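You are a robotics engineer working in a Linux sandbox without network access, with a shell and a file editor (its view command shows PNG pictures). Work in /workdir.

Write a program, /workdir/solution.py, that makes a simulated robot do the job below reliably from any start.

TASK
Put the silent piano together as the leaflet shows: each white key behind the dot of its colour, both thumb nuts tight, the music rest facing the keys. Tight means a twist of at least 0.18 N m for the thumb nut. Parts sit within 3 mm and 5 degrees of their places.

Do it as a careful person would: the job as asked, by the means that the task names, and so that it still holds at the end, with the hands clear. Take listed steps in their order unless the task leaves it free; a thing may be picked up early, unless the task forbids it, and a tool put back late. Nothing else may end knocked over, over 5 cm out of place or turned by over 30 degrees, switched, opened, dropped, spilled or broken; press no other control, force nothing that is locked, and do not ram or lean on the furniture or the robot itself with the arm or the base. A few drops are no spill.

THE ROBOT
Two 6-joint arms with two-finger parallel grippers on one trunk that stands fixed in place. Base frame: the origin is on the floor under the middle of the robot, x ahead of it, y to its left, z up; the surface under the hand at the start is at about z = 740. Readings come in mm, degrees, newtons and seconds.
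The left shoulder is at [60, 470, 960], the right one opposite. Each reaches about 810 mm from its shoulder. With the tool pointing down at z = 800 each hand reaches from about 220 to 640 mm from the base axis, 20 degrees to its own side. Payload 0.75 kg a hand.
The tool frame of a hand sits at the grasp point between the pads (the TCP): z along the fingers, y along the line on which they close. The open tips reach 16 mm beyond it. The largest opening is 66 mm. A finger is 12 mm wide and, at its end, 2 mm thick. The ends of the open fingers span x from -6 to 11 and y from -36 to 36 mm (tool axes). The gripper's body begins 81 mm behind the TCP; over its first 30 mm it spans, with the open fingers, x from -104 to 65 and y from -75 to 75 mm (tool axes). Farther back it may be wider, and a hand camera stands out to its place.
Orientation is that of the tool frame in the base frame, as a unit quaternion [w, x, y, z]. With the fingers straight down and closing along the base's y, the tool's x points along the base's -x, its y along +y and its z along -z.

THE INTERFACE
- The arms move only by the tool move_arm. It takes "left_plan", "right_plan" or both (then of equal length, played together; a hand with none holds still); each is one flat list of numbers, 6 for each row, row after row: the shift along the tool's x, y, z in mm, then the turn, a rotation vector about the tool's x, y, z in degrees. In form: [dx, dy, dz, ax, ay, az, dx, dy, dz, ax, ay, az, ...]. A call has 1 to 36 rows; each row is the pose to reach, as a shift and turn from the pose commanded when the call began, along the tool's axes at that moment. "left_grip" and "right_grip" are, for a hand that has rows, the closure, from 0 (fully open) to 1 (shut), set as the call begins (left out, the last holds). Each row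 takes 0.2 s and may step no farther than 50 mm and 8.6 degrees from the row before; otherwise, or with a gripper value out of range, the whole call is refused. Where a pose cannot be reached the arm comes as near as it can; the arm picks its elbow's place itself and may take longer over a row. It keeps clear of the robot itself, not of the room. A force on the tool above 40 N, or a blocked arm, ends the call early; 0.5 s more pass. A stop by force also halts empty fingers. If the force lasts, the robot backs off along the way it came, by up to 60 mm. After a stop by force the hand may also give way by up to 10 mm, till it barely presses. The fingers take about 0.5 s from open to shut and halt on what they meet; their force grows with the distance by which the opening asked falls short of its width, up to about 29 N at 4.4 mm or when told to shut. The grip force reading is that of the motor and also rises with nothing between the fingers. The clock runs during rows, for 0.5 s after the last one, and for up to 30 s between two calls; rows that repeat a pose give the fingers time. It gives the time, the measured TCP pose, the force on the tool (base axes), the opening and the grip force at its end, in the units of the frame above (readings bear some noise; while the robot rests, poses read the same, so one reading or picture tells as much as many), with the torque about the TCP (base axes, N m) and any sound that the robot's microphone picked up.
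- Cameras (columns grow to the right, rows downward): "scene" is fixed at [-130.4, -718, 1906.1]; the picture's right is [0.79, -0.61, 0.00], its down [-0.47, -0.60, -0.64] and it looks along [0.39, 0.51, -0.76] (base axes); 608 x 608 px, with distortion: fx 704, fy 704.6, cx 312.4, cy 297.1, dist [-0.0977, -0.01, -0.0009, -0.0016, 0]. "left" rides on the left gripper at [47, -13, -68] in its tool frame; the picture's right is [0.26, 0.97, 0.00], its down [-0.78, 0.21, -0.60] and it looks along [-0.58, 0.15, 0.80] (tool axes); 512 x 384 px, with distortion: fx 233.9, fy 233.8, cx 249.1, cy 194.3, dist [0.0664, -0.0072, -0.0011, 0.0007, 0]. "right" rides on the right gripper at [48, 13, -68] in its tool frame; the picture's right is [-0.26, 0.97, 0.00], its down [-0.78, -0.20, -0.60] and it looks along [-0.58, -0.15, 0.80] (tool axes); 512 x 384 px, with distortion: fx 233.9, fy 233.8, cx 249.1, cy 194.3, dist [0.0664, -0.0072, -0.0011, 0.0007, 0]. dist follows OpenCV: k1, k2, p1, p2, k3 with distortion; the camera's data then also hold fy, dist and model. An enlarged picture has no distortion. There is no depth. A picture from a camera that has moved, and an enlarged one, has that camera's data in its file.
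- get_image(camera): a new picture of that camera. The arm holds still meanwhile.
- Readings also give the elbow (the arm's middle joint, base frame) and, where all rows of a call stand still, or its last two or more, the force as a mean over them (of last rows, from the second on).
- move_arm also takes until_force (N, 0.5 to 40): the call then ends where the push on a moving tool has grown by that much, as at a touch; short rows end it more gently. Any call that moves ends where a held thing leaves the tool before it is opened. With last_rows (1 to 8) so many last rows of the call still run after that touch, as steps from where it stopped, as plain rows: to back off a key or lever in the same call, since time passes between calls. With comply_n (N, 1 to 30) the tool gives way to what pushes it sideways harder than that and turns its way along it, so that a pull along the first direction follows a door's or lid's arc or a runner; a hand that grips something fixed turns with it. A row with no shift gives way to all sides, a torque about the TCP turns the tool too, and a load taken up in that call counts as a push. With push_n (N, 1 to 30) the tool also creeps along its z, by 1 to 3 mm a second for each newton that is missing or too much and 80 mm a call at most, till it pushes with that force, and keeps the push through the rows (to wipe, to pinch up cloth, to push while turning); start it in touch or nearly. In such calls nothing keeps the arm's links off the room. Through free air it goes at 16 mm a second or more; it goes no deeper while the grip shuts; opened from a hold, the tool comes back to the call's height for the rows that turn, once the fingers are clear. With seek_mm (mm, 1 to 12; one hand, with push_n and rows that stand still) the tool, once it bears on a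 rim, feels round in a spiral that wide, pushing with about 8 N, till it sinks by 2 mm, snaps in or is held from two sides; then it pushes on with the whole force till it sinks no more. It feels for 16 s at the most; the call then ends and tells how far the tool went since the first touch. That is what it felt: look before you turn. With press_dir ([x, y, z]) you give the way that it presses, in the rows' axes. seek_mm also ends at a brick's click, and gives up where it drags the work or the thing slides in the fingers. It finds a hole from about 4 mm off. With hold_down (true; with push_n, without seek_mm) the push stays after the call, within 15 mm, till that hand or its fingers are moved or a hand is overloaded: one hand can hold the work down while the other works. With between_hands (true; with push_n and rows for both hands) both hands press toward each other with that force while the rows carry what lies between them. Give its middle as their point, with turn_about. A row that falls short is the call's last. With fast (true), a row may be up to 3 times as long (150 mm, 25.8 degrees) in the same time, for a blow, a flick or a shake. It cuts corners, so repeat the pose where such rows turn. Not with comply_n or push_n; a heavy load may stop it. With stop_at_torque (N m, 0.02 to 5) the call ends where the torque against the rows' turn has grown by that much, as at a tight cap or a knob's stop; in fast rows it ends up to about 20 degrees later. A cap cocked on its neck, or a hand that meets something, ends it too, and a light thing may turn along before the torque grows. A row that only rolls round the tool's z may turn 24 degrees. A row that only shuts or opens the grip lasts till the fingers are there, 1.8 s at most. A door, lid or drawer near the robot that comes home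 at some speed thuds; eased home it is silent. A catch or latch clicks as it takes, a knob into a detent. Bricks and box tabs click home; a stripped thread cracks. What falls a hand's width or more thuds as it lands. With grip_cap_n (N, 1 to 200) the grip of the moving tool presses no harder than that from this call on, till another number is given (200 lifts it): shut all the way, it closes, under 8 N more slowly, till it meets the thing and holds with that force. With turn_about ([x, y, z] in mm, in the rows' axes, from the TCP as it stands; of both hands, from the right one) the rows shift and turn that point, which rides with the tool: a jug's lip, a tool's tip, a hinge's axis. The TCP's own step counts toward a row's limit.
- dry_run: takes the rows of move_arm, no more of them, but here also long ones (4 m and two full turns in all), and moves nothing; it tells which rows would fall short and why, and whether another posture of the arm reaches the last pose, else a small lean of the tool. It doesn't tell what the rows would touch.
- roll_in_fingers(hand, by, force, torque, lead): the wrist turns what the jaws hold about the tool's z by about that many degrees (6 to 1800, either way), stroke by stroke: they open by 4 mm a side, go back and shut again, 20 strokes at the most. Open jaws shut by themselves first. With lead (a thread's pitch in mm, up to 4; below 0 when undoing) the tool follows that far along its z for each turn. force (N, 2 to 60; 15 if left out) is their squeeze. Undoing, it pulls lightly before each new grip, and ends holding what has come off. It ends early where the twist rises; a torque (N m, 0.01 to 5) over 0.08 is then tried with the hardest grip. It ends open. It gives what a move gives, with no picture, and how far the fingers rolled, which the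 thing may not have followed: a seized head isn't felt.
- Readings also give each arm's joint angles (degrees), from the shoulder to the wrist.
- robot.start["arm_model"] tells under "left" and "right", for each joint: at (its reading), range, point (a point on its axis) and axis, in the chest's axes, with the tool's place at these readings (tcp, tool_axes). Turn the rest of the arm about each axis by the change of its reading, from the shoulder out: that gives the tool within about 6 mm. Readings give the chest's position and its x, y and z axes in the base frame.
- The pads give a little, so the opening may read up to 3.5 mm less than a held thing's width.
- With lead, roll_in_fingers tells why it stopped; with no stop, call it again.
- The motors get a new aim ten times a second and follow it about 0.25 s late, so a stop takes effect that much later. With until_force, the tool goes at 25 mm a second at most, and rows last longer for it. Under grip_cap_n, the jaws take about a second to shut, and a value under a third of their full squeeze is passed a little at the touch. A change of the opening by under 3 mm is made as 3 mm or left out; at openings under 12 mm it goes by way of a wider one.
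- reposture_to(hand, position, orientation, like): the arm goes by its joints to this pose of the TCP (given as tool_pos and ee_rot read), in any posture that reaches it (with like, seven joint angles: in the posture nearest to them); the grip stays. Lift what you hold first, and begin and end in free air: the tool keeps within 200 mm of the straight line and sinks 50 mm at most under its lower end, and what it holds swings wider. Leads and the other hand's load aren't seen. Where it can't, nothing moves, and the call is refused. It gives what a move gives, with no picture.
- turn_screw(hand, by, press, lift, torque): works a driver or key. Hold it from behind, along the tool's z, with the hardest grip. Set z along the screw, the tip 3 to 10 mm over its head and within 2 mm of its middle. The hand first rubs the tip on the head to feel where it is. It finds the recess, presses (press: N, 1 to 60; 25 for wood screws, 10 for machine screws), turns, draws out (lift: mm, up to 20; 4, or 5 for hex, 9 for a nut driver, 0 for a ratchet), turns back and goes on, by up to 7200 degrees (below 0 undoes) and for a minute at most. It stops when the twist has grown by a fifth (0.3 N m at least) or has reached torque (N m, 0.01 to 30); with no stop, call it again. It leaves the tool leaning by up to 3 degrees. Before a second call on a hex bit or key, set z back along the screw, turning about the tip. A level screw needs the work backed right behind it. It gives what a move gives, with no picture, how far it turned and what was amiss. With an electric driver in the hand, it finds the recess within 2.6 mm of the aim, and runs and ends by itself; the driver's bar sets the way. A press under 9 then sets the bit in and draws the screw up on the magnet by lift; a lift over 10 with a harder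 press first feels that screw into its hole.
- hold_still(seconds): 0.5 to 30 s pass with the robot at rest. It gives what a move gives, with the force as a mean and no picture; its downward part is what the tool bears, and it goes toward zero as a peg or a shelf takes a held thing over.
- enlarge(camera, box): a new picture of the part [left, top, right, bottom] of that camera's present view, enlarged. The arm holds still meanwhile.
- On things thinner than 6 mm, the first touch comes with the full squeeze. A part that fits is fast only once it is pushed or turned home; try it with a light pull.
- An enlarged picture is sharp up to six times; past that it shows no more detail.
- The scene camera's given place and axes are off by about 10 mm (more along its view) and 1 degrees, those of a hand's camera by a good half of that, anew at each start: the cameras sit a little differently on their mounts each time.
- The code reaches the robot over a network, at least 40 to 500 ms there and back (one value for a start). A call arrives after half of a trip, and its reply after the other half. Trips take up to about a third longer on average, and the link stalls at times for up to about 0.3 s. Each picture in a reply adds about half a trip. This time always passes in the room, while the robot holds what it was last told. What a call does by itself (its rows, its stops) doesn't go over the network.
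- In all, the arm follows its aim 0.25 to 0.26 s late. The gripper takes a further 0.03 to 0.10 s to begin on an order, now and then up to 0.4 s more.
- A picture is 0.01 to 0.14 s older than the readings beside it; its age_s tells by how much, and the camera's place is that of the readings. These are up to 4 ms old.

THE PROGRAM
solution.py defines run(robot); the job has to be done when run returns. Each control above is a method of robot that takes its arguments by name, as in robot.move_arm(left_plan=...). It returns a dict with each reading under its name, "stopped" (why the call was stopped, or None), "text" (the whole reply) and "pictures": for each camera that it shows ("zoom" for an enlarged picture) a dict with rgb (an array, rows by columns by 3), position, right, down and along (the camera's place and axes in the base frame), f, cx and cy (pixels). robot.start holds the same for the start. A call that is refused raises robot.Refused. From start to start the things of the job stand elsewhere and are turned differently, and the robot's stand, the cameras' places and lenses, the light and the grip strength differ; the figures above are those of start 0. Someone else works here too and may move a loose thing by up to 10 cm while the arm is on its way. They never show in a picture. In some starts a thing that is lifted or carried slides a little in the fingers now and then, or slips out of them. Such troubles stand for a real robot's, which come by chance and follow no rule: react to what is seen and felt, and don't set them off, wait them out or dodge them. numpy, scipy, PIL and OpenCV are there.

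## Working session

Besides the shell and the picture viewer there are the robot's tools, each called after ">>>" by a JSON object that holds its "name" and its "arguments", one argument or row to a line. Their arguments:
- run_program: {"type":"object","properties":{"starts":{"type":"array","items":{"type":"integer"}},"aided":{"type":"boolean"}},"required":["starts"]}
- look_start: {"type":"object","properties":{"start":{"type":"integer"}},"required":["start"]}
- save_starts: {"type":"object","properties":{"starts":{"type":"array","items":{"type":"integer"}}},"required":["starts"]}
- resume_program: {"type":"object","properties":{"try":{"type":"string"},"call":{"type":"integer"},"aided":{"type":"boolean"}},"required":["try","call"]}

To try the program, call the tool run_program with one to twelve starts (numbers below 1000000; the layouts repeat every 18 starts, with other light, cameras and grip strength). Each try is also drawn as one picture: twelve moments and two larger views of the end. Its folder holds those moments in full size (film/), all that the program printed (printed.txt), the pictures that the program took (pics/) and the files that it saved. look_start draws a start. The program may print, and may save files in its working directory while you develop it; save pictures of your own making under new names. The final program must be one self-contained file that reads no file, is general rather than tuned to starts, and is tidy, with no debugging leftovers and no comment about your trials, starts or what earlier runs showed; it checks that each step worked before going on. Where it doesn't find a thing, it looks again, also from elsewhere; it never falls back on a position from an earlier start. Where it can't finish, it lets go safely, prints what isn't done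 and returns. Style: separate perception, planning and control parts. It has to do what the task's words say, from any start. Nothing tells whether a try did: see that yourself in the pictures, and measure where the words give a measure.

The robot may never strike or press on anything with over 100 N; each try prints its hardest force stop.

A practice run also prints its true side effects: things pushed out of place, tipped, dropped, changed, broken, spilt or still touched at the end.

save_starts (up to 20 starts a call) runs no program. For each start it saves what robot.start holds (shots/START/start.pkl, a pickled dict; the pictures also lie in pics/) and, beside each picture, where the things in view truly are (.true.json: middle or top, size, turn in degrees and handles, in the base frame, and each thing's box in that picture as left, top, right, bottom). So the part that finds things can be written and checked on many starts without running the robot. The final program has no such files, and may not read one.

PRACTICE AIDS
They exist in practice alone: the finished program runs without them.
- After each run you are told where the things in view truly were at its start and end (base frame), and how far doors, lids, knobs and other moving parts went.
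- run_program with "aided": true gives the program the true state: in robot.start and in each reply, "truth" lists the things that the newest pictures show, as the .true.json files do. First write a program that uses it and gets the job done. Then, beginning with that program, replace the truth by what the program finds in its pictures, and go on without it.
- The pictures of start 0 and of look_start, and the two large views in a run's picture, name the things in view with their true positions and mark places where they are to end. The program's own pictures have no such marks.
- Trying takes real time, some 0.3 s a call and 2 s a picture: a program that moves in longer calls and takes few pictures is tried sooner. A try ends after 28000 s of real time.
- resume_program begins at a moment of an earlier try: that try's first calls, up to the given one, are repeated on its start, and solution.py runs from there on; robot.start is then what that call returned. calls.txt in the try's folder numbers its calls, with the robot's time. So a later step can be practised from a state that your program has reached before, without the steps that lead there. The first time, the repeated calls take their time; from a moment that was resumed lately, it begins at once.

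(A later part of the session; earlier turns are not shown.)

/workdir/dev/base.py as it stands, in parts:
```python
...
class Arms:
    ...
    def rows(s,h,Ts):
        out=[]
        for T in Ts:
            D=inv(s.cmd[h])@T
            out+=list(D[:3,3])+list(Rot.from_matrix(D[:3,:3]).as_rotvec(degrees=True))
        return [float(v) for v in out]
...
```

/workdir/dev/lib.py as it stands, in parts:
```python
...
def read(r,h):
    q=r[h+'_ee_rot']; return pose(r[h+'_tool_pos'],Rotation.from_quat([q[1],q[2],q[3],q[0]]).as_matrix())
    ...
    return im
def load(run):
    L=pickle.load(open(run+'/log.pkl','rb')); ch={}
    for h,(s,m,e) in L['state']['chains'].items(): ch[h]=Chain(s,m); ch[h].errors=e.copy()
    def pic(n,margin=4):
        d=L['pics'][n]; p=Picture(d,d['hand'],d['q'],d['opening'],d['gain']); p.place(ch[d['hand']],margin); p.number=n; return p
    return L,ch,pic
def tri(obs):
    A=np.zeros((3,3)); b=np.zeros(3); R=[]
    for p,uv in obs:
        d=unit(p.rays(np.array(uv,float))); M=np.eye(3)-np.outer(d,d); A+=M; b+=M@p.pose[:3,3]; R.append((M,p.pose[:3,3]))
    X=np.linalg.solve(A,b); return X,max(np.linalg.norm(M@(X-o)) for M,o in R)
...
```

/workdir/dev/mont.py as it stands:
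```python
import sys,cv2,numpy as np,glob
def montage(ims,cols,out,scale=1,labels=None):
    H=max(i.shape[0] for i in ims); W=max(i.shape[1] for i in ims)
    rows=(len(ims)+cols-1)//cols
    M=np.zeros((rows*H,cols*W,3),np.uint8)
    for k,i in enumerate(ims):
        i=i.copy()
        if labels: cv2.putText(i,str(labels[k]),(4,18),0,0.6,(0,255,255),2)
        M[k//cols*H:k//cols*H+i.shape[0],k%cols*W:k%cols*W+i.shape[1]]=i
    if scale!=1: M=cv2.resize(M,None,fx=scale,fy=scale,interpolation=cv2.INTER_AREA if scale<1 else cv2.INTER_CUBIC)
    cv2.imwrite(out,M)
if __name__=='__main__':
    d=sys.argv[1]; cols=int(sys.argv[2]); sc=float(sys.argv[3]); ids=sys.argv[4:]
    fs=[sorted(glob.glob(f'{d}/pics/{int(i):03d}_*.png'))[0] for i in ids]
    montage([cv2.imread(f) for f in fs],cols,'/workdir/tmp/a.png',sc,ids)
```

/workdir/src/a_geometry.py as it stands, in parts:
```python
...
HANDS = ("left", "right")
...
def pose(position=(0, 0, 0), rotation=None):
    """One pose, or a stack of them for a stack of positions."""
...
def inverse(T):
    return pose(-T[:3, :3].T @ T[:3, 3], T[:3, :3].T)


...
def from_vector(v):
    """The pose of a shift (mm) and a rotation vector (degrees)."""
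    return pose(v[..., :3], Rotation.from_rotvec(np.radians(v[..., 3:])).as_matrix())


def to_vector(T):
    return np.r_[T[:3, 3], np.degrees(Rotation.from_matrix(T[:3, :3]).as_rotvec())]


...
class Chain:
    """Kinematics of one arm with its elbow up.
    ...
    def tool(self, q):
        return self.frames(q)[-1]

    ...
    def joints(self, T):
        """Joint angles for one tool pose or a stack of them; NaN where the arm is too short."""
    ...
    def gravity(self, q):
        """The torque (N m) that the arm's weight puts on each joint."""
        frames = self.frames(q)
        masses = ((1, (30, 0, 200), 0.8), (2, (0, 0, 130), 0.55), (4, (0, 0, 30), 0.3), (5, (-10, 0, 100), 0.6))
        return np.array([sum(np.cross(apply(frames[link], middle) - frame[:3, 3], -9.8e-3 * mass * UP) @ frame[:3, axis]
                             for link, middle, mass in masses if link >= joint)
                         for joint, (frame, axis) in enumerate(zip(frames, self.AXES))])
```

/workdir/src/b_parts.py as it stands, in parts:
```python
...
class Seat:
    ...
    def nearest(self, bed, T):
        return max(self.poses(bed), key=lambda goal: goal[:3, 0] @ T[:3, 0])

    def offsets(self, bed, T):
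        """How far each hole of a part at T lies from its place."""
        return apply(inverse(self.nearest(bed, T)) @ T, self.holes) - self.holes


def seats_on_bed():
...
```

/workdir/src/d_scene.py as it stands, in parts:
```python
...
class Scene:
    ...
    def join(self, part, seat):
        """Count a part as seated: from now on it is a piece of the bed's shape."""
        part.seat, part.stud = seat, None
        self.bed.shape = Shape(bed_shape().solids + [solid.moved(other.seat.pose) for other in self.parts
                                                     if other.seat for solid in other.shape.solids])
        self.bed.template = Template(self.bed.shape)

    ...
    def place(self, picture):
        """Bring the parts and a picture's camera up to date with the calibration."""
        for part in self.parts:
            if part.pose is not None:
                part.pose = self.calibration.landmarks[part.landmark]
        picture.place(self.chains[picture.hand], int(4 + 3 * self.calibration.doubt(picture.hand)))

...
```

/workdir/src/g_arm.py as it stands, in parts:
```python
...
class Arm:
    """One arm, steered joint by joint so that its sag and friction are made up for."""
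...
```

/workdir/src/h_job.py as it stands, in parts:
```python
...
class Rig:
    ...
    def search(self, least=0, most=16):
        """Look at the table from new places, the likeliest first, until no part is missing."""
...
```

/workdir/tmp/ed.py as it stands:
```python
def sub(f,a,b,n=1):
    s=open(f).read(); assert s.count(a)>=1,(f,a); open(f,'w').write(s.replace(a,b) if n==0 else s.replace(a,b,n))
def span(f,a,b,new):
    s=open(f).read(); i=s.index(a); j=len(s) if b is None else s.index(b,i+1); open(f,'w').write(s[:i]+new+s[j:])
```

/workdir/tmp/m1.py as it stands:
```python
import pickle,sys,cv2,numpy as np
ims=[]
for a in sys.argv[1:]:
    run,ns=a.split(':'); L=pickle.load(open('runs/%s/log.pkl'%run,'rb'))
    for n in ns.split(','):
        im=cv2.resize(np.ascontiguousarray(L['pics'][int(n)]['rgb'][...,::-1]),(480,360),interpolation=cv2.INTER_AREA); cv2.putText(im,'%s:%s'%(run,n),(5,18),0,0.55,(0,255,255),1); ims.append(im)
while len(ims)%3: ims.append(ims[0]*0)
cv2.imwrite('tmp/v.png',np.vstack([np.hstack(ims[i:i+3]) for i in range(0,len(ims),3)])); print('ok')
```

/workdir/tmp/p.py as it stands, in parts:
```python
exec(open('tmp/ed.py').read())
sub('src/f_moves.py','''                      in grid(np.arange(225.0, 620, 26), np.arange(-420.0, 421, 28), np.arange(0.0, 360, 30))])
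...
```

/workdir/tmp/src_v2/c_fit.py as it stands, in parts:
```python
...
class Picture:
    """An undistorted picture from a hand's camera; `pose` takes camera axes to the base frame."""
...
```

```bash
cd /workdir; for s in 3 4 9 11 5 7; do echo "== $s"; grep -B4 "didn't get down" runs/014_start$s/notes.txt | grep -v -E "^--|bed pic|TROUBLE|confirm" | cut -c1-170 | head -12; done
```

```text
== 3
[54 139] FETCH orange key left 0,38/22 yaw90 cost 0.1 at [419.21 131.44] 
[58 156]   ease [-1.83  0.78 -1.37  0.15  0.36  0.02] dq [-0.04  0.02  0.18 -0.35  0.09  0.23] [ 1  1  1  1 -1 -1]
[59 158]   ease [ 2.51 -2.86  2.88 -0.61 -0.46 -0.15] dq [ 0.03 -0.12 -0.34  0.04 -0.36  0.04] [ 1  1 -1  1 -1 -1]
[181 434] FETCH pink key right 0,-100/-25 yaw-90 cost 3.9 at [537.12  26.16] 
[185 447]   ease [-3.01  0.02 -2.34 -0.05  0.7   0.1 ] dq [ 0.05  0.11  0.24  0.3   0.3  -0.03] [ 1  1  1  1 -1 -1]
[186 449]   ease [ 2.64  3.38  4.63  0.69 -0.82 -0.18] dq [ 0.11 -0.24 -0.25  0.26 -0.61 -0.04] [ 1  1 -1  1 -1 -1]
== 4
[110 208] FETCH pink key left 0,-20/22 yaw90 cost 1.6 at [541.95  71.12] relay to [407.  28.]
[114 220]   ease [-1.54  1.01 -2.58  0.61  0.09 -0.33] dq [-0.13  0.17  0.17  0.35  0.15  0.09] [ 1  1  1  1 -1 -1]
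[115 223]   ease [ 3.16 -3.34  4.46 -0.92 -0.7  -0.12] dq [ 0.05 -0.2  -0.32 -0.03 -0.67 -0.01] [ 1  1 -1  1 -1 -1]
[127 238] FETCH pink key right 0,-20/22 yaw90 cost 1.3 at [433.15  28.13] 
[131 250]   ease [-0.53 -2.68 -3.06 -0.52  0.31 -0.27] dq [-0.07  0.2   0.15  0.06  0.31  0.08] [ 1  1  1 -1 -1  1]
[132 253]   ease [ 0.33  0.98  1.97  0.24 -0.12 -0.16] dq [ 0.02 -0.1  -0.17 -0.01  0.06  0.18] [ 1  1 -1 -1 -1  1]
== 9
[62 196] FETCH blue key right 0,38/22 yaw90 cost 0.1 at [ 611.22 -323.68] 
[65 210]   ease [-2.37 -0.17 -2.28 -0.14  0.21 -0.08] dq [ 0.09 -0.05  0.55 -0.27 -0.21  0.38] [-1  1  1 -1 -1  1]
[66 212]   ease [ 4.39  0.76  4.88  0.39 -0.94  0.04] dq [-0.1  -0.19 -0.42  0.12 -0.42 -0.13] [-1  1 -1 -1 -1  1]
[67 214] FETCH blue key right 0,38/12 yaw90 cost 0.3 at [ 610.94 -322.89] 
[70 221]   ease [-1.41 -0.36 -2.1   0.01  0.04 -0.14] dq [ 0.   -0.1   0.64 -0.04 -0.49  0.2 ] [-1  1  1 -1 -1  1]
[71 223]   ease [ 1.11  0.18  2.34 -0.15 -0.18  0.1 ] dq [ 0.05 -0.07 -0.31 -0.2   0.25  0.  ] [-1  1 -1 -1 -1  1]
[135 343] FETCH pink key left 0,-20/22 yaw90 cost 1.7 at [567.61  88.38] relay to [407.  28.]
[139 361]   ease [-3.64 -1.11 -4.68  0.2   0.36 -0.41] dq [-0.27  0.24  0.41 -0.09 -0.29  0.09] [ 1  1  1  1 -1 -1]
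[140 363]   ease [ 0.36 -4.32  2.19 -0.19 -0.49 -0.23] dq [-0.34  0.19 -0.7   0.27  0.09 -0.21] [ 1  1 -1  1 -1 -1]
[208 494] FETCH purple key left 0,38/22 yaw90 cost 0.8 at [570.51 165.5 ] relay to [407.  28.]
[212 508]   ease [-1.6   1.34 -3.84  0.12  0.55  0.1 ] dq [ 0.08  0.27  0.11 -0.29  0.12  0.14] [ 1  1  1  1 -1 -1]
[213 510]   ease [ 1.87 -1.71  0.84 -0.47 -0.17 -0.14] dq [ 0.08  0.2  -0.53 -0.45 -0.15  0.4 ] [ 1  1 -1  1 -1 -1]
== 11
[56 133] FETCH green key right 0,38/22 yaw90 cost 0.1 at [ 445.4  -263.48] 
[59 141]   ease [-2.2  -1.6  -1.31 -0.16  0.68  0.23] dq [-0.08  0.22  0.09  0.    0.43 -0.28] [ 1  1  1  1 -1 -1]
[60 143]   ease [ 3.2   3.31  1.74  0.43 -0.39  0.05] dq [ 0.11  0.12 -0.8   0.23  0.16 -0.07] [ 1  1 -1  1 -1 -1]
[125 256] FETCH orange key left 0,38/22 yaw90 cost 0.1 at [406.79 111.16] 
[129 268]   ease [ 2.52 -1.88  2.53 -0.42 -0.32 -0.12] dq [ 0.05 -0.02 -0.6  -0.03  0.16  0.17] [ 1  1 -1 -1 -1  1]
[130 271]   ease [-1.03  1.33 -1.1   0.39  0.33 -0.14] dq [-0.01  0.19 -0.05  0.13  0.37 -0.02] [ 1  1  1 -1 -1  1]
[162 362] FETCH blue key right 0,92/0 yaw90 cost 1.4 at [ 438.27 -207.85] 
[165 373]   ease [-3.01 -2.5  -2.26 -0.57  0.58 -0.02] dq [ 0.01  0.01  0.47 -0.23  0.31  0.13] [ 1  1  1  1 -1 -1]
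[166 376]   ease [ 0.94  0.41  1.11  0.13 -0.27  0.02] dq [-0.   -0.12  0.   -0.02 -0.18 -0.01] [ 1  1  1  1 -1 -1]
== 5
[98 215] FETCH purple key left 0,38/22 yaw90 cost 1.0 at [533.47 228.16] relay to [326.04 -59.54]
[101 223]   ease [-2.07  1.19 -1.37  0.08  0.21  0.17] dq [-0.01 -0.11  0.49  0.09 -0.11 -0.29] [-1  1  1  1 -1 -1]
[102 226]   ease [ 2.59 -1.17  1.96 -0.32 -0.57  0.15] dq [ 0.01 -0.01 -0.26  0.24 -0.32 -0.39] [-1  1 -1  1 -1 -1]
== 7
[54 163] FETCH orange key left 0,38/22 yaw90 cost 0.3 at [522.02 215.25] 
[57 174]   ease [-1.96  0.07 -1.95  0.29  0.17 -0.17] dq [-0.15  0.08  0.26  0.26 -0.01 -0.16] [ 1  1  1  1 -1 -1]
[58 176]   ease [ 3.05 -2.65  3.42 -0.52 -0.79 -0.24] dq [-0.04 -0.16 -0.24  0.14 -0.57 -0.04] [ 1  1 -1  1 -1 -1]
```

```bash
cd /workdir; cat > tmp/x1.py <<'EOF'
exec(open('/workdir/dev/lib.py').read())
out={}
for s in (1,2,4,5,7,9,11):
    L=pickle.load(open(f'runs/014_start{s}/log.pkl','rb'))
    class R: start=L['start']
    arms={h:Arm(R,h) for h in HANDS}; seq={h:[] for h in HANDS}; aim={h:None for h in HANDS}
    for i,(n,kw,rep) in enumerate(L['calls']):
        if n=='reposture_to':
            h=kw['hand']; w,x,y,z=kw['orientation']; aim[h]=pose(kw['position'],Rotation.from_quat([x,y,z,w]).as_matrix()); rows=aim[h][None]
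        elif n=='move_arm':
            h='left' if 'left_plan' in kw else 'right'; rows=aim[h]@from_vector(np.array(kw[h+'_plan']).reshape(-1,6)); aim[h]=rows[-1]
        else: continue
        a=arms[h]; a.read(rep); seq[h].append(dict(call=i+1,cmd=a.nominal.joints(rows),q=a.q.copy(),stopped=rep['stopped'],tau=a.nominal.gravity(a.q),open=a.opening,clock=rep['clock'],force=np.array(rep[h+'_contact_force']),grip=rep[h+'_gripper_force'],kw={k:v for k,v in kw.items() if not k.endswith('plan')}))
    out[s]=seq
    # shrink the log: pictures go to single files
    os.makedirs(f'runs/014_start{s}/p',exist_ok=True)
    for k,p in enumerate(L['pics']): pickle.dump(p,open(f'runs/014_start{s}/p/{k}.pkl','wb'))
    L['pics']=len(L['pics']); pickle.dump(L,open(f'runs/014_start{s}/log.pkl','wb'))
pickle.dump(out,open('tmp/seq.pkl','wb'))
EOF
python3 tmp/x1.py; cat > tmp/x2.py <<'EOF'
import pickle,numpy as np
from scipy.optimize import least_squares
np.set_printoptions(precision=2,suppress=True,linewidth=200)
S=pickle.load(open('tmp/seq.pkl','rb'))
for s,seqs in S.items():
  for h,seq in seqs.items():
    seq=[c for c in seq if c['clock']<950]; line=[]
    use=[k for k in range(1,len(seq)) if not seq[k]['stopped'] and not seq[k-1]['stopped'] and len(seq[k]['cmd'])>3 and np.isfinite(seq[k]['cmd']).all()]
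    for j in range(6):
        def res(p):
            r=[]
            for k in use:
                c=seq[k]; q=seq[k-1]['q'][j]; t=c['tau'][j]; f=abs(p[2])+p[3]*abs(t); sag=p[0]+p[1]*t
                for u in c['cmd'][:,j]: q=min(max(q,u+sag-f),u+sag+f)
                r.append(c['q'][j]-q)
            return np.r_[r,p[1]*0.01,p[3]*0.05]
        r=least_squares(res,[0,0.1,0.2,0],loss='soft_l1',f_scale=0.05); line.append('%.2f %.2f|%.2f %.2f|e%.2f'%(*r.x,np.median(np.abs(r.fun))*1.48))
    print(s,h[0],len(use),'   '.join(line))
EOF
python3 tmp/x2.py
```

```text
1 l 54 -0.02 0.00|0.17 0.00|e0.10   0.36 0.12|0.22 0.09|e0.14   0.13 0.08|0.31 -0.00|e0.22   -0.14 0.36|0.09 0.22|e0.15   0.11 0.19|0.22 -0.20|e0.17   0.06 -0.43|0.17 1.42|e0.17
1 r 174 0.04 0.00|0.11 0.00|e0.09   0.19 0.13|-0.00 0.11|e0.17   -0.39 0.31|0.68 -0.15|e0.30   -0.00 0.40|0.13 0.18|e0.18   0.04 -0.25|0.12 0.31|e0.26   -0.02 11.07|0.17 0.26|e0.30
2 l 69 0.00 0.00|0.14 0.00|e0.11   0.04 0.17|0.03 0.12|e0.18   -0.01 0.15|0.00 0.09|e0.28   0.03 0.88|0.09 0.18|e0.14   0.07 0.14|0.22 -0.34|e0.23   0.03 0.02|0.16 -0.48|e0.25
2 r 107 -0.00 0.00|0.17 0.00|e0.08   0.12 0.15|0.08 0.11|e0.15   0.11 0.11|0.45 -0.02|e0.27   -0.01 0.65|0.09 0.31|e0.17   0.05 0.51|0.15 -0.27|e0.24   -0.01 6.04|0.16 2.62|e0.24
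4 l 49 -0.04 0.00|0.16 0.00|e0.07   -0.01 0.16|0.47 0.05|e0.13   0.88 -0.14|0.70 -0.11|e0.20   0.03 0.94|0.23 -0.84|e0.12   0.08 -0.24|0.20 0.52|e0.15   0.07 5.70|0.13 -0.46|e0.18
4 r 213 -0.02 -0.00|0.16 0.00|e0.07   0.09 0.21|0.10 0.11|e0.19   -0.35 0.20|0.14 0.07|e0.19   -0.16 1.11|0.16 -0.12|e0.20   0.10 0.09|0.13 0.76|e0.19   -0.06 3.03|0.15 -1.83|e0.24
5 l 70 -0.01 0.00|0.16 0.00|e0.07   0.15 0.16|0.20 0.09|e0.12   0.33 0.01|0.46 -0.07|e0.18   0.03 0.70|0.17 -0.23|e0.12   0.08 0.74|0.26 -0.62|e0.17   -0.02 2.32|0.13 0.32|e0.21
5 r 118 -0.01 0.00|0.19 0.00|e0.08   0.19 0.12|0.12 0.09|e0.15   -0.07 0.20|0.58 -0.07|e0.22   -0.04 0.70|0.15 -0.02|e0.16   -0.03 0.07|0.16 0.68|e0.21   -0.05 3.51|0.15 0.77|e0.24
7 l 112 -0.02 0.00|0.15 0.00|e0.07   0.23 0.12|0.14 0.09|e0.12   -0.46 0.34|0.49 -0.05|e0.22   0.02 0.61|0.20 -0.01|e0.16   -0.05 -0.05|0.15 0.06|e0.23   0.03 6.03|0.15 3.54|e0.18
7 r 84 0.02 0.00|0.18 0.00|e0.07   0.09 0.15|0.10 0.10|e0.12   -0.22 0.20|0.49 -0.06|e0.18   -0.02 1.01|0.18 0.04|e0.16   0.02 0.28|0.24 -0.20|e0.15   -0.07 0.42|0.27 0.07|e0.21
9 l 61 -0.14 0.00|0.15 0.00|e0.15   0.09 0.18|0.23 0.09|e0.20   -0.32 0.21|-0.00 0.07|e0.37   -0.05 1.22|0.23 -0.62|e0.20   0.10 0.16|0.25 -0.78|e0.21   0.06 -2.55|0.26 0.56|e0.23
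9 r 156 -0.03 0.00|0.09 0.00|e0.08   0.08 0.15|0.10 0.10|e0.18   0.46 0.01|0.95 -0.19|e0.28   -0.01 1.12|0.15 -0.15|e0.18   0.05 -0.02|0.21 -0.10|e0.26   -0.03 -4.59|0.08 0.32|e0.25
11 l 98 -0.04 0.00|0.11 0.00|e0.11   0.04 0.17|0.18 0.09|e0.18   0.10 0.08|0.24 0.03|e0.21   0.02 0.79|0.18 -0.13|e0.13   0.07 0.22|0.12 -0.12|e0.19   0.03 -0.28|0.14 0.31|e0.21
11 r 113 -0.03 0.00|0.14 0.00|e0.07   0.07 0.17|0.08 0.10|e0.14   0.25 0.07|0.30 0.02|e0.24   0.04 1.31|0.24 -0.49|e0.16   0.06 0.55|0.24 -0.37|e0.22   -0.05 6.73|0.16 -0.42|e0.18
```

```bash
cd /workdir; cat > tmp/x3.py <<'EOF'
import pickle,numpy as np,sys
np.set_printoptions(precision=2,suppress=True,linewidth=200,sign=' ')
S=pickle.load(open('tmp/seq.pkl','rb')); seq=S[int(sys.argv[1])][sys.argv[2]]; a,b=int(sys.argv[3]),int(sys.argv[4])
for k,c in enumerate(seq):
    if a<=c['call']<=b:
        cmd=np.vstack([seq[k-1]['cmd'][-1:],c['cmd']]); last=cmd[-1]-cmd[max(-4,-len(cmd))]
        print(c['call'],'n%2d'%len(c['cmd']),'lag',c['q']-c['cmd'][-1],'last3',last,'moved',c['q']-seq[k-1]['q'],*c['kw'].keys())
EOF
python3 tmp/x3.py 4 left 110 126; python3 tmp/x3.py 1 right 312 345; sed -n '/^\[312 /,/^\[346 /p' runs/014_start1/notes.txt | grep -v "bed pic" | cut -c1-150 | head -40
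```

```text
112 n18 lag [ 0.09  0.47  0.8  -0.08 -0.05  0.06] last3 [-0.52  2.72 -4.34 -0.4   0.51  2.61] moved [-45.33  69.9  -66.39  18.78 -18.89  37.3 ] left_grip
114 n11 lag [-0.25  0.56  0.2   0.02  0.55  0.34] last3 [ 0.21  0.91  0.01  0.28 -0.87 -0.41] moved [-0.08  3.64  0.86  1.7  -3.72 -2.11]
115 n 8 lag [-0.11  0.24  0.72 -0.25 -0.23  0.27] last3 [ 0.35  0.87 -0.01  0.47 -0.8  -0.58] moved [ 0.21 -0.31 -0.94 -0.51 -0.46  0.11]
116 n 4 lag [-0.1   2.38  0.71  0.07 -0.29 -0.05] last3 [-0.01 -1.6  -0.16 -0.49  1.66  0.76] moved [-0.03 -2.63 -0.05 -0.81  3.45  1.62]
117 n 6 lag [ 0.19  0.57 -0.15 -0.39  0.37  0.29] last3 [-0.14  0.16  0.68  5.16 -1.73 -4.43] moved [ -0.64   0.85   3.51  22.23 -11.19 -18.32] left_grip
119 n11 lag [-0.24  0.27  1.26  0.52 -0.08 -0.26] last3 [ 0.21  1.01 -0.18  0.72 -0.6  -0.91] moved [-0.1   3.88 -0.29  3.17 -2.77 -3.71]
120 n 1 lag [-0.14  0.45  0.8  -0.07 -0.1  -0.24] last3 [ 0.  0.  0.  0.  0.  0.] moved [ 0.1   0.17 -0.46 -0.59 -0.02  0.02] left_grip
121 n 3 lag [-0.16  2.75 -0.5  -0.21  0.22  0.05] last3 [ 0.02 -3.66  1.24 -1.54  1.39  2.21] moved [-0.01 -1.35 -0.07 -1.68  1.7   2.49]
123 n 8 lag [ 0.14  0.41  0.22 -0.2  -0.   -0.06] last3 [-1.37  2.    0.46  0.61  0.64 -2.31] moved [-13.    -4.72  10.32   7.38   6.7  -22.61]
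124 n 4 lag [ 0.08  0.23  1.02 -0.07  0.22 -0.02] last3 [ 0.01  1.22 -1.2   0.77 -0.61 -1.08] moved [-0.04  1.67 -0.51  1.3  -0.93 -1.6 ]
125 n 1 lag [ 0.1   0.4   0.89  0.03 -0.19 -0.23] last3 [ 0.  0.  0.  0.  0.  0.] moved [ 0.02  0.17 -0.13  0.11 -0.41 -0.21] left_grip
126 n 5 lag [ 0.07  2.24 -0.29 -0.45 -0.08  0.33] last3 [-0.01 -1.84  0.15 -1.25  1.11  1.78] moved [-0.06 -4.19  0.35 -3.33  2.71  4.91]
313 n28 lag [-0.1   0.19  0.99  0.22 -0.39  0.22] last3 [  3.32   0.54  -0.91  -6.22   2.64 -13.98] moved [  27.26   -9.93    3.75  -13.28   47.22 -125.59]
314 n25 lag [ 0.21  0.26  1.12 -0.44  0.42  0.68] last3 [  2.43   2.64  -4.93   2.9   -4.46 -18.52] moved [  24.26   13.92  -25.03  -29.01  -22.3  -129.3 ]
315 n 6 lag [ 0.06  0.28  0.61 -0.11  0.1   0.08] last3 [-0.02  1.35  0.85 -0.73 -1.97  0.94] moved [  1.99   4.46  -4.79   4.72  -5.66 -18.49]
317 n10 lag [ 0.18  0.45  0.17  0.23  0.47 -0.38] last3 [-0.26  0.76  0.31 -0.34 -1.02  0.43] moved [-0.31  1.35  0.03 -0.03 -1.03 -0.23]
319 n 5 lag [ 0.34 -0.3   0.    0.19  0.99 -0.38] last3 [-0.01  0.87  0.19 -0.31 -1.    0.45] moved [ 0.13  0.56  0.27 -0.51 -1.19  0.8 ]
321 n 1 lag [ 0.36 -0.28  0.03  0.12  0.92 -0.26] last3 [ 0.  0.  0.  0.  0.  0.] moved [ 0.01  0.02  0.03 -0.07 -0.07  0.12] right_grip
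322 n 4 lag [ 0.01  1.96  1.22 -0.18 -0.43  0.08] last3 [ 0.02 -1.45 -0.54  0.52  1.89 -0.8 ] moved [-0.31 -2.33  0.08  0.9   2.38 -1.38]
323 n 5 lag [-0.    0.42  0.98  0.04 -0.    0.15] last3 [ 1.29  2.3  -4.41  0.01  2.18  0.65] moved [  3.81   5.99 -10.9   -0.31   5.6    2.47]
325 n 9 lag [ 0.26  0.19  0.58  0.01  0.08  0.01] last3 [-0.26  0.71  0.34 -0.34 -1.    0.43] moved [-0.46  0.75  1.01  0.81 -3.    0.02]
327 n 5 lag [ 0.37 -0.41  0.44 -0.28  0.69 -0.09] last3 [-0.01  0.83  0.2  -0.24 -0.98  0.39] moved [ 0.05  0.75  0.18 -0.6  -0.92  0.47]
329 n 1 lag [ 0.36 -0.37  0.4  -0.28  0.72 -0.09] last3 [ 0.  0.  0.  0.  0.  0.] moved [-0.01  0.04 -0.05  0.    0.03 -0.  ] right_grip
330 n 4 lag [ 0.23  2.92 -0.12  0.01  0.37  0.32] last3 [ 0.02 -1.35 -0.59  0.42  1.86 -0.7 ] moved [-0.1  -1.21 -1.66  1.19  3.26 -1.06]
331 n 2 lag [-0.1   2.47  0.04  0.27  0.09 -0.51] last3 [ 0.31 -0.05  0.68 -0.47 -0.89  0.6 ] moved [-0.03 -0.51  0.84 -0.21 -1.16 -0.23]
333 n10 lag [ 0.14  0.16  0.69  0.1  -0.1   0.02] last3 [-0.26  0.72  0.32 -0.34 -0.99  0.43] moved [ 0.13  0.51  1.96 -1.42 -2.73  1.89]
335 n 4 lag [ 0.27 -0.75  0.71 -0.1   0.24 -0.24] last3 [-0.01  0.84  0.19 -0.27 -0.97  0.42] moved [ 0.13  0.32  0.26 -0.56 -0.98  0.3 ]
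337 n 1 lag [ 0.27 -0.71  0.68 -0.11  0.24 -0.24] last3 [ 0.  0.  0.  0.  0.  0.] moved [ 0.    0.04 -0.03 -0.   -0.    0.  ] right_grip
338 n 4 lag [ 0.19  2.65  0.42 -0.    0.41  0.29] last3 [ 0.02 -1.37 -0.58  0.46  1.85 -0.76] moved [-0.05 -1.19 -1.33  1.07  3.67 -1.  ]
339 n26 lag [ 0.04  1.67  1.75  0.31 -0.28 -0.1 ] last3 [-1.67 -0.51 -0.89 -5.78 -4.23 19.28] moved [-14.02 -11.13   1.44  16.29   6.81 141.87]
340 n31 lag [ 0.05  0.18  0.55 -0.12  0.06 -0.05] last3 [-0.01  1.74  0.1   0.64 -1.77 -0.81] moved [-14.06   7.17  15.7   17.11 -25.59 140.43]
341 n 4 lag [ 0.03  0.07  0.6  -0.15  0.31  0.12] last3 [-0.01  1.14 -0.06  0.43 -1.04 -0.52] moved [-0.03  1.59 -0.02  0.6  -1.31 -0.61]
342 n 1 lag [ 0.04  0.1   0.43 -0.63  0.71  0.45] last3 [ 0.  0.  0.  0.  0.  0.] moved [ 0.01  0.03 -0.17 -0.48  0.4   0.33] right_grip
343 n 5 lag [-0.02  2.19  0.89  0.3   0.19 -0.42] last3 [ 0.01 -1.71 -0.32 -0.63  1.79  0.8 ] moved [-0.04 -3.68  0.2  -0.62  3.51  1.08]
345 n 4 lag [-0.01  2.1   0.3  -0.54  0.07  0.34] last3 [-0.17 -1.45  3.62  2.76 -4.87 -2.87] moved [-0.46 -2.47  6.07  3.93 -8.5  -4.19] right_grip
[312 678]   hold pic 101 [ 0.37  0.13 -0.26 -0.55 -0.   -0.16] n90 s1.00 d0.28
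[312 678] INSERT black key [-3.36 20.   23.5 ] lift 7.6 q [  35.   49.   68.  -19.   47. -132.]
[316 693]   hold pic 102 [ 0.01 -0.02 -0.02 -0.01  0.01  0.01] n43 s0.96 d0.32
[316 693]   offsets [-2.42 -0.78 34.71 -2.45 -0.78 35.12]
[317 696]   ease [ 0.35  0.38 -0.42 -0.28  0.06  0.24] dq [ 0.05  0.24 -0.4  -0.07  0.33 -0.28] [-1  1  1 -1 -1  1]
[318 696]   hold pic 103 [ 0.    0.   -0.04  0.05  0.01  0.01] n41 s0.76 d0.32 n42 s0.78 d0.86 n42 s0.78 d0.86 n42 s0.78 d0.86 n42 s0.78 d0.86 - n42 s
[318 696]   offsets [ 0.75  0.44 21.83  0.51  0.44 21.86]
[320 699]   hold pic 104 [ 0.04 -0.31  0.1  -0.57 -0.   -0.08] n32 s0.58 d0.33 n33 s0.59 d0.98 n33 s0.59 d0.99 n33 s0.59 d0.98 n33 s0.59 d0.98 - n33 s
[320 699] TROUBLE in insert the black key didn't go over its pins
[320 699] RECOVER
[321 701]   grip 0.0 -> 11.3
[322 702] INSERT black key [-44.79  20.    23.5 ] lift 7.5 q [  39.   55.   57.  -19.   52. -130.]
[324 704]   hold pic 105 [ 0.4  -0.57  1.17  0.41 -1.15 -0.22] n34 s0.60 d0.33 n55 s0.96 d0.89
[324 704]   offsets [ 0.81 -2.39 34.95  0.89 -2.39 35.08]
[325 708]   ease [-0.01  0.79  0.93 -0.   -0.28  0.08] dq [ 0.11 -0.11  0.11 -0.27 -0.17  0.19] [-1  1  1 -1 -1  1]
[326 708]   hold pic 106 [ 0.02 -0.04  0.07  0.06 -0.08 -0.01] n52 s0.95 d0.33
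[326 708]   offsets [-0.88 -0.01 22.63 -1.02 -0.01 23.02]
[328 710]   hold pic 107 [-0.08 -0.44  0.12 -0.35 -0.02  0.07] n32 s0.59 d0.34 n32 s0.58 d1.03 n32 s0.58 d1.03 n32 s0.58 d1.03 n32 s0.58 d1.03 - n32 s
[328 710] TROUBLE in insert the black key didn't go over its pins
[328 710] RECOVER
[329 712]   grip 0.0 -> 11.3
[330 713] INSERT black key [-44.79  20.    23.5 ] lift 9.0 q [  38.   54.   58.  -18.   51. -130.]
[332 714]   hold pic 108 [-0.04 -0.7   0.09 -0.83  0.08  0.04] n46 s1.00 d0.33
[332 714]   offsets [-0.89  1.2  36.22 -1.27  1.19 35.53]
[333 718]   ease [ 0.61 -0.2   0.36  0.14 -0.21 -0.04] dq [-0.04 -0.1   0.19 -0.11 -0.31  0.15] [-1  1  1 -1 -1  1]
[334 718]   hold pic 109 [-0.03  0.04  0.12 -0.46  0.08  0.06] n58 s0.94 d0.32
[334 718]   offsets [-0.25  0.06 21.46 -0.43  0.06 20.93]
[336 720]   hold pic 110 [ 0.05 -0.38  0.19 -0.87 -0.   -0.1 ] n37 s0.60 d0.34 n38 s0.60 d1.03 n37 s0.60 d1.03 n37 s0.60 d1.03 n37 s0.60 d1.03 - n37 s
[336 720] TROUBLE in insert the black key didn't go over its pins
[336 720] RECOVER
[337 722]   grip 0.0 -> 11.3
[338 723] SET DOWN black key [ 615. -336.]
[342 741]   grip 19.4 -> 19.1
[344 742]   confirm black key pic 111 [ 0.02 -0.78 -0.36 -0.08  0.04  0.03] n164 s1.00 d0.30
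[344 742] FETCH black key right 0,38/30 yaw90 cost 0.3 at [ 614.13 -337.7 ] 
[346 744]   confirm black key pic 112 [ 0.09  0.85 -1.04 -0.05 -0.03  0.22] n290 s0.99 d0.13
```

```bash
cd /workdir; cat > tmp/x4.py <<'EOF'
import pickle,numpy as np
np.set_printoptions(precision=2,suppress=True,linewidth=200)
S=pickle.load(open('tmp/seq.pkl','rb')); per=np.geomspace(0.3,90,3000)
for j in range(6):
  pw=[]; pairs=[]; tp=[]; sd=[]
  for s,seqs in S.items():
    for h,seq in seqs.items():
        rows=[]
        for k in range(1,len(seq)):
            c=seq[k]; u=c['cmd'][:,j]
            if c['stopped'] or len(u)<4 or not np.isfinite(u).all() or c['clock']>950 and s in(4,7,9,11): continue
            d=np.diff(u[-4:])
            if abs(d.sum())>0.5 and (np.sign(d)==np.sign(d.sum())).all() and abs(d[-1])<0.6: rows.append((c['q'][j],np.sign(d.sum()),c['tau'][j],c['q'][j]-u[-1],c['clock'],d[-1]))
        if len(rows)<25: continue
        q,d,t,lag,clk,v=np.array(rows).T; A=np.c_[np.ones(len(q)),d,t,d*np.abs(t)]; r=lag-A@np.linalg.lstsq(A,lag,rcond=None)[0]; r=np.clip(r,-.6,.6); sd.append(r.std())
        pw.append(np.abs(np.exp(2j*np.pi*q[None]/per[:,None])@r)**2/(r@r))
        a,b=np.triu_indices(len(q),1); same=d[a]==d[b]; pairs.append(np.c_[np.abs(q[a]-q[b]),np.abs(clk[a]-clk[b]),r[a]*r[b]/r.var(),same])
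  m=np.mean(pw,0); top=np.argsort(-m)[:4]; P=np.vstack(pairs)
  print('joint',j+1,'sd %.2f'%np.mean(sd),'n',len(pw),'top periods',per[top],m[top],'median',np.median(m).round(2))
  for same in (1,0):
    e=[0,.15,.4,1,2,4,8,16]; print('   same dir',same,'corr by dq',np.array([P[(P[:,0]>=a)&(P[:,0]<b)&(P[:,3]==same)&(P[:,1]>25),2].mean() for a,b in zip(e,e[1:])]),'by dt',np.array([P[(P[:,1]>=a)&(P[:,1]<b)&(P[:,3]==same),2].mean() for a,b in zip([0,4,8,16,40],[4,8,16,40,100])]))
EOF
python3 tmp/x4.py 2>/dev/null
```

```text
joint 1 sd 0.17 n 8 top periods [1.41 1.4  1.41 1.61] [17.71 17.44 17.15 16.79] median 3.23
   same dir 1 corr by dq [ 0.55  0.05 -1.27  0.11 -0.1   0.11  0.07] by dt [1.19 0.15 0.17 0.09 0.04]
   same dir 0 corr by dq [ 0.68  0.3  -1.16  0.26  0.04  0.13  0.07] by dt [0.72 0.17 0.19 0.1  0.01]
joint 2 sd 0.18 n 14 top periods [1.45 1.45 1.46 1.1 ] [6.16 6.13 5.85 5.84] median 1.68
   same dir 1 corr by dq [ 0.33  0.03 -0.47  0.08  0.    0.01 -0.06] by dt [0.36 0.17 0.24 0.26 0.26]
   same dir 0 corr by dq [ 0.16 -0.02 -0.12  0.04 -0.01  0.01 -0.  ] by dt [0.04 0.15 0.19 0.21 0.22]
joint 3 sd 0.27 n 14 top periods [1.67 1.67 3.12 3.11] [4.34 4.31 4.12 4.12] median 1.84
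   same dir 1 corr by dq [ 0.37  0.24 -0.15 -0.09 -0.02 -0.05  0.02] by dt [0.53 0.19 0.19 0.25 0.26]
   same dir 0 corr by dq [-0.04 -0.    0.17  0.06  0.07 -0.07 -0.01] by dt [0.05 0.22 0.19 0.24 0.23]
joint 4 sd 0.22 n 13 top periods [2.26 2.27 1.74 2.26] [5.19 5.18 5.15 5.  ] median 1.81
   same dir 1 corr by dq [ 0.26  0.1  -0.11 -0.26  0.   -0.05 -0.03] by dt [ 0.39  0.1  -0.07  0.02 -0.  ]
   same dir 0 corr by dq [ 0.09 -0.03 -0.21 -0.03 -0.03 -0.04 -0.02] by dt [0.26 0.05 0.12 0.04 0.03]
joint 5 sd 0.22 n 14 top periods [1.28 1.28 1.28 1.56] [5.41 5.25 5.25 5.02] median 1.77
   same dir 1 corr by dq [ 0.36  0.08 -0.4   0.04 -0.03 -0.03 -0.01] by dt [0.21 0.03 0.04 0.02 0.04]
   same dir 0 corr by dq [ 0.23  0.12 -0.21  0.05  0.01 -0.01 -0.  ] by dt [0.05 0.05 0.06 0.07 0.06]
joint 6 sd 0.26 n 14 top periods [ 4.38  3.17  4.39 12.19] [5.15 4.99 4.96 4.89] median 1.85
   same dir 1 corr by dq [ 0.46  0.32 -0.18 -0.05 -0.    0.03  0.13] by dt [ 0.28  0.13  0.03 -0.03 -0.04]
   same dir 0 corr by dq [ 0.24  0.17 -0.03  0.07  0.09  0.06  0.1 ] by dt [ 0.25  0.22  0.09  0.01 -0.04]
```

```bash
cd /workdir; cat > tmp/x5.py <<'EOF'
import pickle,numpy as np
np.set_printoptions(precision=2,suppress=True,linewidth=200)
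S=pickle.load(open('tmp/seq.pkl','rb')); fr=np.arange(0.1,2.0,0.0005)
for j in range(6):
  out=[]
  for s,seqs in S.items():
    for h,seq in seqs.items():
        rows=[]
        for k in range(1,len(seq)):
            c=seq[k]; u=np.r_[seq[k-1]['cmd'][-1,j],c['cmd'][:,j]]
            if c['stopped'] or len(u)<4 or not np.isfinite(u).all() or c['clock']>950 and s in(4,7,9,11) or 'stop_at_torque' in c['kw']: continue
            d=np.diff(u[-4:])
            if abs(d.sum())>0.8 and (np.sign(d)==np.sign(d.sum())).all(): rows.append((c['q'][j],np.sign(d.sum()),c['tau'][j],c['q'][j]-u[-1],u[-1],d[-1]))
        if len(rows)<70: continue
        q,d,t,lag,u,v=np.array(rows).T; A=np.c_[np.ones(len(q)),d,t,d*np.abs(t),np.clip(v,-3,3)]; r=lag-A@np.linalg.lstsq(A,lag,rcond=None)[0]; r=np.clip(r,-.6,.6)
        txt=[]
        for x,w in ((q,1),(q,d),(u,1)):
            z=np.exp(2j*np.pi*x[None]*fr[:,None])@(r*w); p=np.abs(z)**2/(r@r)/len(q)*2; i=p.argmax(); txt.append('%.2f:%.2f'%(1/fr[i],p[i]))
        out.append('%d%s n%d '%(s,h[0],len(q))+' '.join(txt))
  print('J',j+1,' | '.join(out[:7]))
EOF
python3 tmp/x5.py 2>/dev/null
```

```text
J 1 1l n110 1.34:0.52 1.09:0.47 3.85:0.03 | 1r n168 1.28:0.40 1.27:0.12 0.70:0.05 | 2l n106 1.38:0.56 1.52:0.49 3.99:0.33 | 2r n171 1.14:0.34 0.95:0.30 0.77:0.05 | 5l n83 1.04:0.60 0.69:0.49 1.81:0.06 | 5r n218 1.48:0.37 1.08:0.22 0.68:0.18
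J 2 1l n133 1.92:0.28 1.11:0.22 2.48:0.05 | 1r n313 1.91:0.10 1.25:0.11 0.55:0.03 | 2l n236 1.24:0.16 1.23:0.14 0.57:0.06 | 2r n276 1.52:0.11 1.11:0.13 0.57:0.03 | 4r n168 1.47:0.09 0.77:0.08 2.34:0.10 | 5l n152 0.79:0.19 0.82:0.19 6.94:0.06 | 5r n341 1.83:0.16 1.86:0.17 0.61:0.06
J 3 1l n117 1.20:0.29 1.01:0.18 1.91:0.06 | 1r n242 3.13:0.21 2.61:0.13 0.76:0.08 | 2l n220 3.47:0.13 7.27:0.15 0.54:0.22 | 2r n255 1.56:0.10 1.65:0.07 2.13:0.05 | 4r n72 2.51:0.16 0.91:0.15 8.30:0.14 | 5l n122 0.92:0.23 1.05:0.35 0.69:0.10 | 5r n316 3.23:0.14 2.81:0.16 3.07:0.08
J 4 1l n117 1.50:0.27 0.51:0.14 0.78:0.16 | 1r n328 3.63:0.11 0.53:0.10 0.72:0.08 | 2l n204 2.60:0.15 1.41:0.15 0.71:0.12 | 2r n237 1.21:0.18 0.52:0.10 1.20:0.05 | 4r n73 4.19:0.16 4.03:0.23 0.85:0.22 | 5l n123 2.57:0.17 1.25:0.17 1.33:0.12 | 5r n268 3.21:0.25 2.37:0.25 0.58:0.20
J 5 1l n138 1.20:0.22 1.16:0.12 0.62:0.07 | 1r n453 1.56:0.13 1.36:0.07 0.61:0.04 | 2l n295 2.14:0.11 0.98:0.11 6.49:0.07 | 2r n308 1.39:0.09 1.94:0.04 0.57:0.05 | 4r n178 2.01:0.07 0.58:0.07 1.07:0.05 | 5l n134 0.78:0.26 0.69:0.19 4.42:0.10 | 5r n354 1.90:0.15 1.29:0.15 0.76:0.10
J 6 1l n152 1.96:0.30 2.11:0.25 3.94:0.15 | 1r n447 1.31:0.12 1.98:0.08 1.13:0.04 | 2l n288 2.35:0.27 3.97:0.18 3.08:0.27 | 2r n356 1.75:0.08 1.81:0.08 1.06:0.06 | 4r n105 0.95:0.18 2.32:0.13 1.32:0.18 | 5l n129 1.79:0.20 1.67:0.24 0.90:0.12 | 5r n360 3.59:0.17 4.17:0.09 1.66:0.15
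```

```bash
cd /workdir; python3 - <<'EOF'
exec(open('tmp/ed.py').read())
span('dev/lib.py','def load(run):','def tri(obs)','''class Pics:
    def __init__(s,run): s.run=run; s.n=len(glob.glob(run+'/p/*.pkl'))
    def __len__(s): return s.n
    def __getitem__(s,n): return pickle.load(open('%s/p/%d.pkl'%(s.run,n),'rb'))
def load(run):
    L=pickle.load(open(run+'/log.pkl','rb')); ch={}
    if not isinstance(L['pics'],list): L['pics']=Pics(run)
    for h,(s,m,e) in L['state']['chains'].items(): ch[h]=Chain(s,m); ch[h].errors=e.copy()
    def pic(n,margin=4):
        d=L['pics'][n]; p=Picture(d,d['hand'],d['q'],d['opening'],d['gain']); p.place(ch[d['hand']],margin); p.number=n; return p
    return L,ch,pic
''')
open('tmp/m1.py','w').write('''import pickle,sys,cv2,os,numpy as np
ims=[]
for a in sys.argv[1:]:
    run,ns=a.split(':')
    for n in ns.split(','):
        im=cv2.resize(np.ascontiguousarray(pickle.load(open('runs/%s/p/%s.pkl'%(run,n),'rb'))['rgb'][...,::-1]),(480,360),interpolation=cv2.INTER_AREA); cv2.putText(im,'%s:%s'%(run,n),(5,18),0,0.55,(0,255,255),1); ims.append(im)
while len(ims)%3: ims.append(ims[0]*0)
cv2.imwrite('tmp/v.png',np.vstack([np.hstack(ims[i:i+3]) for i in range(0,len(ims),3)])); print('ok')
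''')
EOF
cat > tmp/x6.py <<'EOF'
exec(open('/workdir/dev/lib.py').read()); import re
seats=seats_on_bed()
for run in sys.argv[2:]:
    L,ch,pic=load('runs/'+run); lines=open(f'runs/{run}/notes.txt').read().split('\n'); ins=None
    for i,l in enumerate(lines):
        if 'INSERT' in l: ins=l
        if ins and 'hold pic' in l and 'offsets' in lines[i-1] and 'nut' not in ins:
            n=int(re.search(r'pic (\d+)',l)[1]); d=L['pics'][n]; P=[p for p in d['parts'] if p[2]][0]; bed=d['parts'][0][1]
            dv=np.array([float(x) for x in re.search(r'\[([^\]]*)\] [-n]',l[12:])[1].split()]); T=ch[d['hand']].tool(d['q'])@P[3]@from_vector(dv)
            pos=np.array([float(x) for x in re.search(r'\[([^\]]*)\] lift',ins[12:])[1].split()]); seat=min(seats,key=lambda s:np.abs(s.pose[:3,3]-pos).max()+(s.kind[:2]=='re')*('rest' not in ins))
            v=to_vector(inverse(seat.nearest(bed,T))@T); off=seat.offsets(bed,T); bad='TROUBLE' in lines[i+1]
            nxt=[re.search(r'above_seat pic \d+ (\S+)',x)[1][:4] for x in lines[i+1:i+22][:next((k for k,x in enumerate(lines[i+1:i+22]) if 'SEATED' in x or 'TROUBLE' in x),21)] if 'above_seat' in x]
            if sys.argv[1]=='all' or bad or len(nxt)>1: print(run[-2:],n,P[0][:6],'x%.0f'%pos[0],re.search(r'lift \S+',ins)[0],'before',lines[i-1].split('offsets')[1],'after',off.ravel().round(1),'rot',v[3:].round(1),'BAD' if bad else nxt)
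EOF
python3 tmp/x6.py bad 014_start{1,2,4,5,7,9,11}
```

```text
t1 74 red ke x-87 lift 4.4 before  [ 0.59  0.13 22.42  0.43  0.13 22.48] after [ 0.9 -0.6  3.3  0.5 -0.6  3.3] rot [-0.  -0.4  0.3] ['2.60', '1.45']
t1 84 teal k x10 lift 0.0 before  [-0.85  0.15 22.27 -0.72  0.15 22.47] after [-2.8  5.9 16.  -2.7  5.9 17.5] rot [ 1.1  0.3 -0.1] BAD
t1 94 black  x50 lift 6.3 before  [-0.62  0.49 24.06 -0.62  0.49 24.15] after [ 0.  -0.1  5.6 -0.  -0.1  5.2] rot [-0.3  0.   0.1] ['None', '-0.0']
t1 104 black  x-3 lift 7.6 before  [ 0.75  0.44 21.83  0.51  0.44 21.86] after [-0.9  0.7 15.8 -0.9  0.7 15.6] rot [-0.1 -0.2  0. ] BAD
t1 107 black  x-45 lift 7.5 before  [-0.88 -0.01 22.63 -1.02 -0.01 23.02] after [-0.8  0.1 14.8 -1.2  0.1 15. ] rot [ 0.2 -0.3  0.3] BAD
t1 110 black  x-45 lift 9.0 before  [-0.25  0.06 21.46 -0.43  0.06 20.93] after [-1.4  0.5 17.8 -1.9  0.5 16.8] rot [-0.8  0.1  0.4] BAD
t1 116 black  x-45 lift 6.9 before  [-0.62  0.35 22.2  -0.78  0.35 22.61] after [-0.7  0.7 14.1 -0.8  0.7 14.6] rot [ 0.4 -0.   0.1] BAD
t1 119 black  x-45 lift 6.8 before  [-0.54  0.8  24.55 -0.66  0.8  24.3 ] after [-1.1  4.7 17.9 -1.   4.7 18.3] rot [ 0.3  0.4 -0.1] BAD
t1 122 black  x-45 lift 8.4 before  [ 0.57 -0.77 21.05  0.75 -0.77 20.52] after [-0.  -0.1 14.4 -0.2 -0.1 14.5] rot [ 0.  -0.3  0.1] BAD
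t1 128 black  x-45 lift 9.1 before  [ 1.05  0.2  21.69  0.95  0.2  21.82] after [ 0.6  0.2 10.9  1.2  0.2 11.1] rot [ 0.1 -0.2 -0.5] ['None', '0.69']
t1 135 black  x24 lift 7.4 before  [ 0.86  0.24 22.11  0.99  0.24 21.35] after [0.  0.3 8.5 0.3 0.3 7.9] rot [-0.5  0.  -0.2] ['None', '-0.0']
t2 72 pink k x82 lift 7.5 before  [-0.76 -0.1  22.29 -0.79 -0.1  22.35] after [-3.   1.5 16.4 -2.7  1.3 21.8] rot [ 4.2  0.5 -0.3] BAD
t2 87 black  x24 lift 9.4 before  [-0.51  0.19 21.32 -0.42  0.19 21.05] after [-1.1  0.8 14.3 -0.3  0.8 14.8] rot [ 0.3  0.3 -0.6] BAD
t2 90 black  x24 lift 9.5 before  [ 0.16 -0.01 22.65  0.11 -0.01 22.89] after [-0.8 -0.4 11.7 -0.8 -0.4 12.3] rot [ 0.5  0.1 -0. ] ['3.61', '1.74']
t2 114 black  x-3 lift 7.8 before  [ 0.39  0.39 22.58  0.51  0.39 22.71] after [-0.5 -0.4  8.8 -0.8 -0.4  8.9] rot [0.1 0.3 0.3] ['2.82', '3.66', '3.72']
t4 31 green  x-17 lift 0.0 before  [-0.68 -0.19 22.01 -0.9  -0.19 21.72] after [-0.9  1.3 14.4 -0.9  1.3 14.1] rot [-0.2 -0.1  0. ] BAD
t4 74 teal k x10 lift 0.0 before  [ 0.04  1.06 22.52 -0.29  1.06 22.4 ] after [-0.9  1.2 14.7 -1.   1.2 14.3] rot [-0.3  0.1  0. ] BAD
t4 77 teal k x10 lift 0.0 before  [-0.09  0.39 21.58 -0.26  0.39 21.45] after [-1.2  0.6 14.  -1.3  0.6 13.9] rot [-0.1 -0.   0.1] BAD
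t4 86 purple x64 lift 7.8 before  [-0.53  0.57 22.32 -0.72  0.57 22.34] after [-0.8  1.  13.3  0.2  0.9 17.9] rot [ 3.6  0.4 -0.8] BAD
t4 98 red ke x-87 lift 3.7 before  [ 0.16  0.15 20.84 -0.07  0.15 20.89] after [-0.8  0.5 14.1  0.6  0.5 17.5] rot [ 2.6  0.6 -1.1] BAD
t4 113 black  x24 lift 7.1 before  [-0.73 -0.03 21.72 -0.8  -0.03 21.85] after [-0.8  1.1 14.  -0.9  1.1 14.5] rot [ 0.4 -0.   0.1] BAD
t4 117 black  x24 lift 7.1 before  [-0.26  0.47 23.05 -0.3   0.47 22.99] after [-0.3  0.3  8.1 -0.5  0.3  8.1] rot [-0.  -0.3  0.1] ['2.61', '-1.1']
t4 124 black  x50 lift 8.2 before  [-0.07 -0.02 21.41 -0.25 -0.02 21.22] after [ 0.1  1.  14.1 -0.3  1.  14.4] rot [0.2 0.1 0.2] BAD
t7 83 black  x-73 lift 7.3 before  [ 0.47  0.43 21.95  0.48  0.43 22.22] after [ 0.7  1.3 15.1  1.   1.3 15.4] rot [ 0.2 -0.  -0.2] BAD
t7 104 black  x50 lift 8.1 before  [ 0.4   0.39 21.43  0.58  0.39 21.34] after [ 0.9 -0.6  6.1  0.8 -0.6  5.8] rot [-0.3 -0.3  0.1] ['None', '-0.3']
t9 56 pink k x82 lift 3.4 before  [ 0.25  0.46 22.09  0.26  0.46 22.41] after [-0.4 -0.  14.6  1.1 -1.3 28. ] rot [10.4  0.2 -1.1] BAD
t9 79 purple x64 lift 9.0 before  [ 0.49  0.09 21.84  0.49  0.09 21.55] after [-1.2  1.4 15.6 -1.4  1.4 15.4] rot [-0.2  0.2  0.2] BAD
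t9 91 red ke x-87 lift 0.0 before  [-0.73  0.92 23.83 -0.61  0.92 24.22] after [-2.3  0.4 12.9 -0.5  0.4 15. ] rot [ 1.7  0.3 -1.4] BAD
t9 94 red ke x-87 lift 0.0 before  [-0.79  0.81 21.71 -0.96  0.81 22.08] after [-3.2  1.2 15.1 -6.5  1.  18.5] rot [2.7 0.2 2.6] BAD
t9 98 red ke x-87 lift 2.3 before  [ 0.42  0.12 19.79  0.26  0.11 19.04] after [-1.4  0.6 13.9 -0.4  0.5 16.9] rot [ 2.3  0.1 -0.7] BAD
11 103 black  x-3 lift 9.9 before  [-0.78  0.64 22.85 -0.55  0.64 22.99] after [ 0.2 -0.   9.8 -0.2 -0.   9.3] rot [-0.4 -0.2  0.3] ['None', '-0.3']
11 127 black  x-73 lift 8.5 before  [ 0.33 -0.59 22.15  0.49 -0.59 22.54] after [1.1 0.2 7.2 1.  0.1 6.5] rot [-0.6 -0.1  0.1] ['None', 'None', '-0.6']
11 138 key ra x0 lift 0.0 before  [ 0.35  0.42 26.96  0.34  0.11 26.87] after [-0.3  0.8  0.6 -0.3  0.9  0.8] rot [ 0. -0.  0.] ['None', '-0.9']
```

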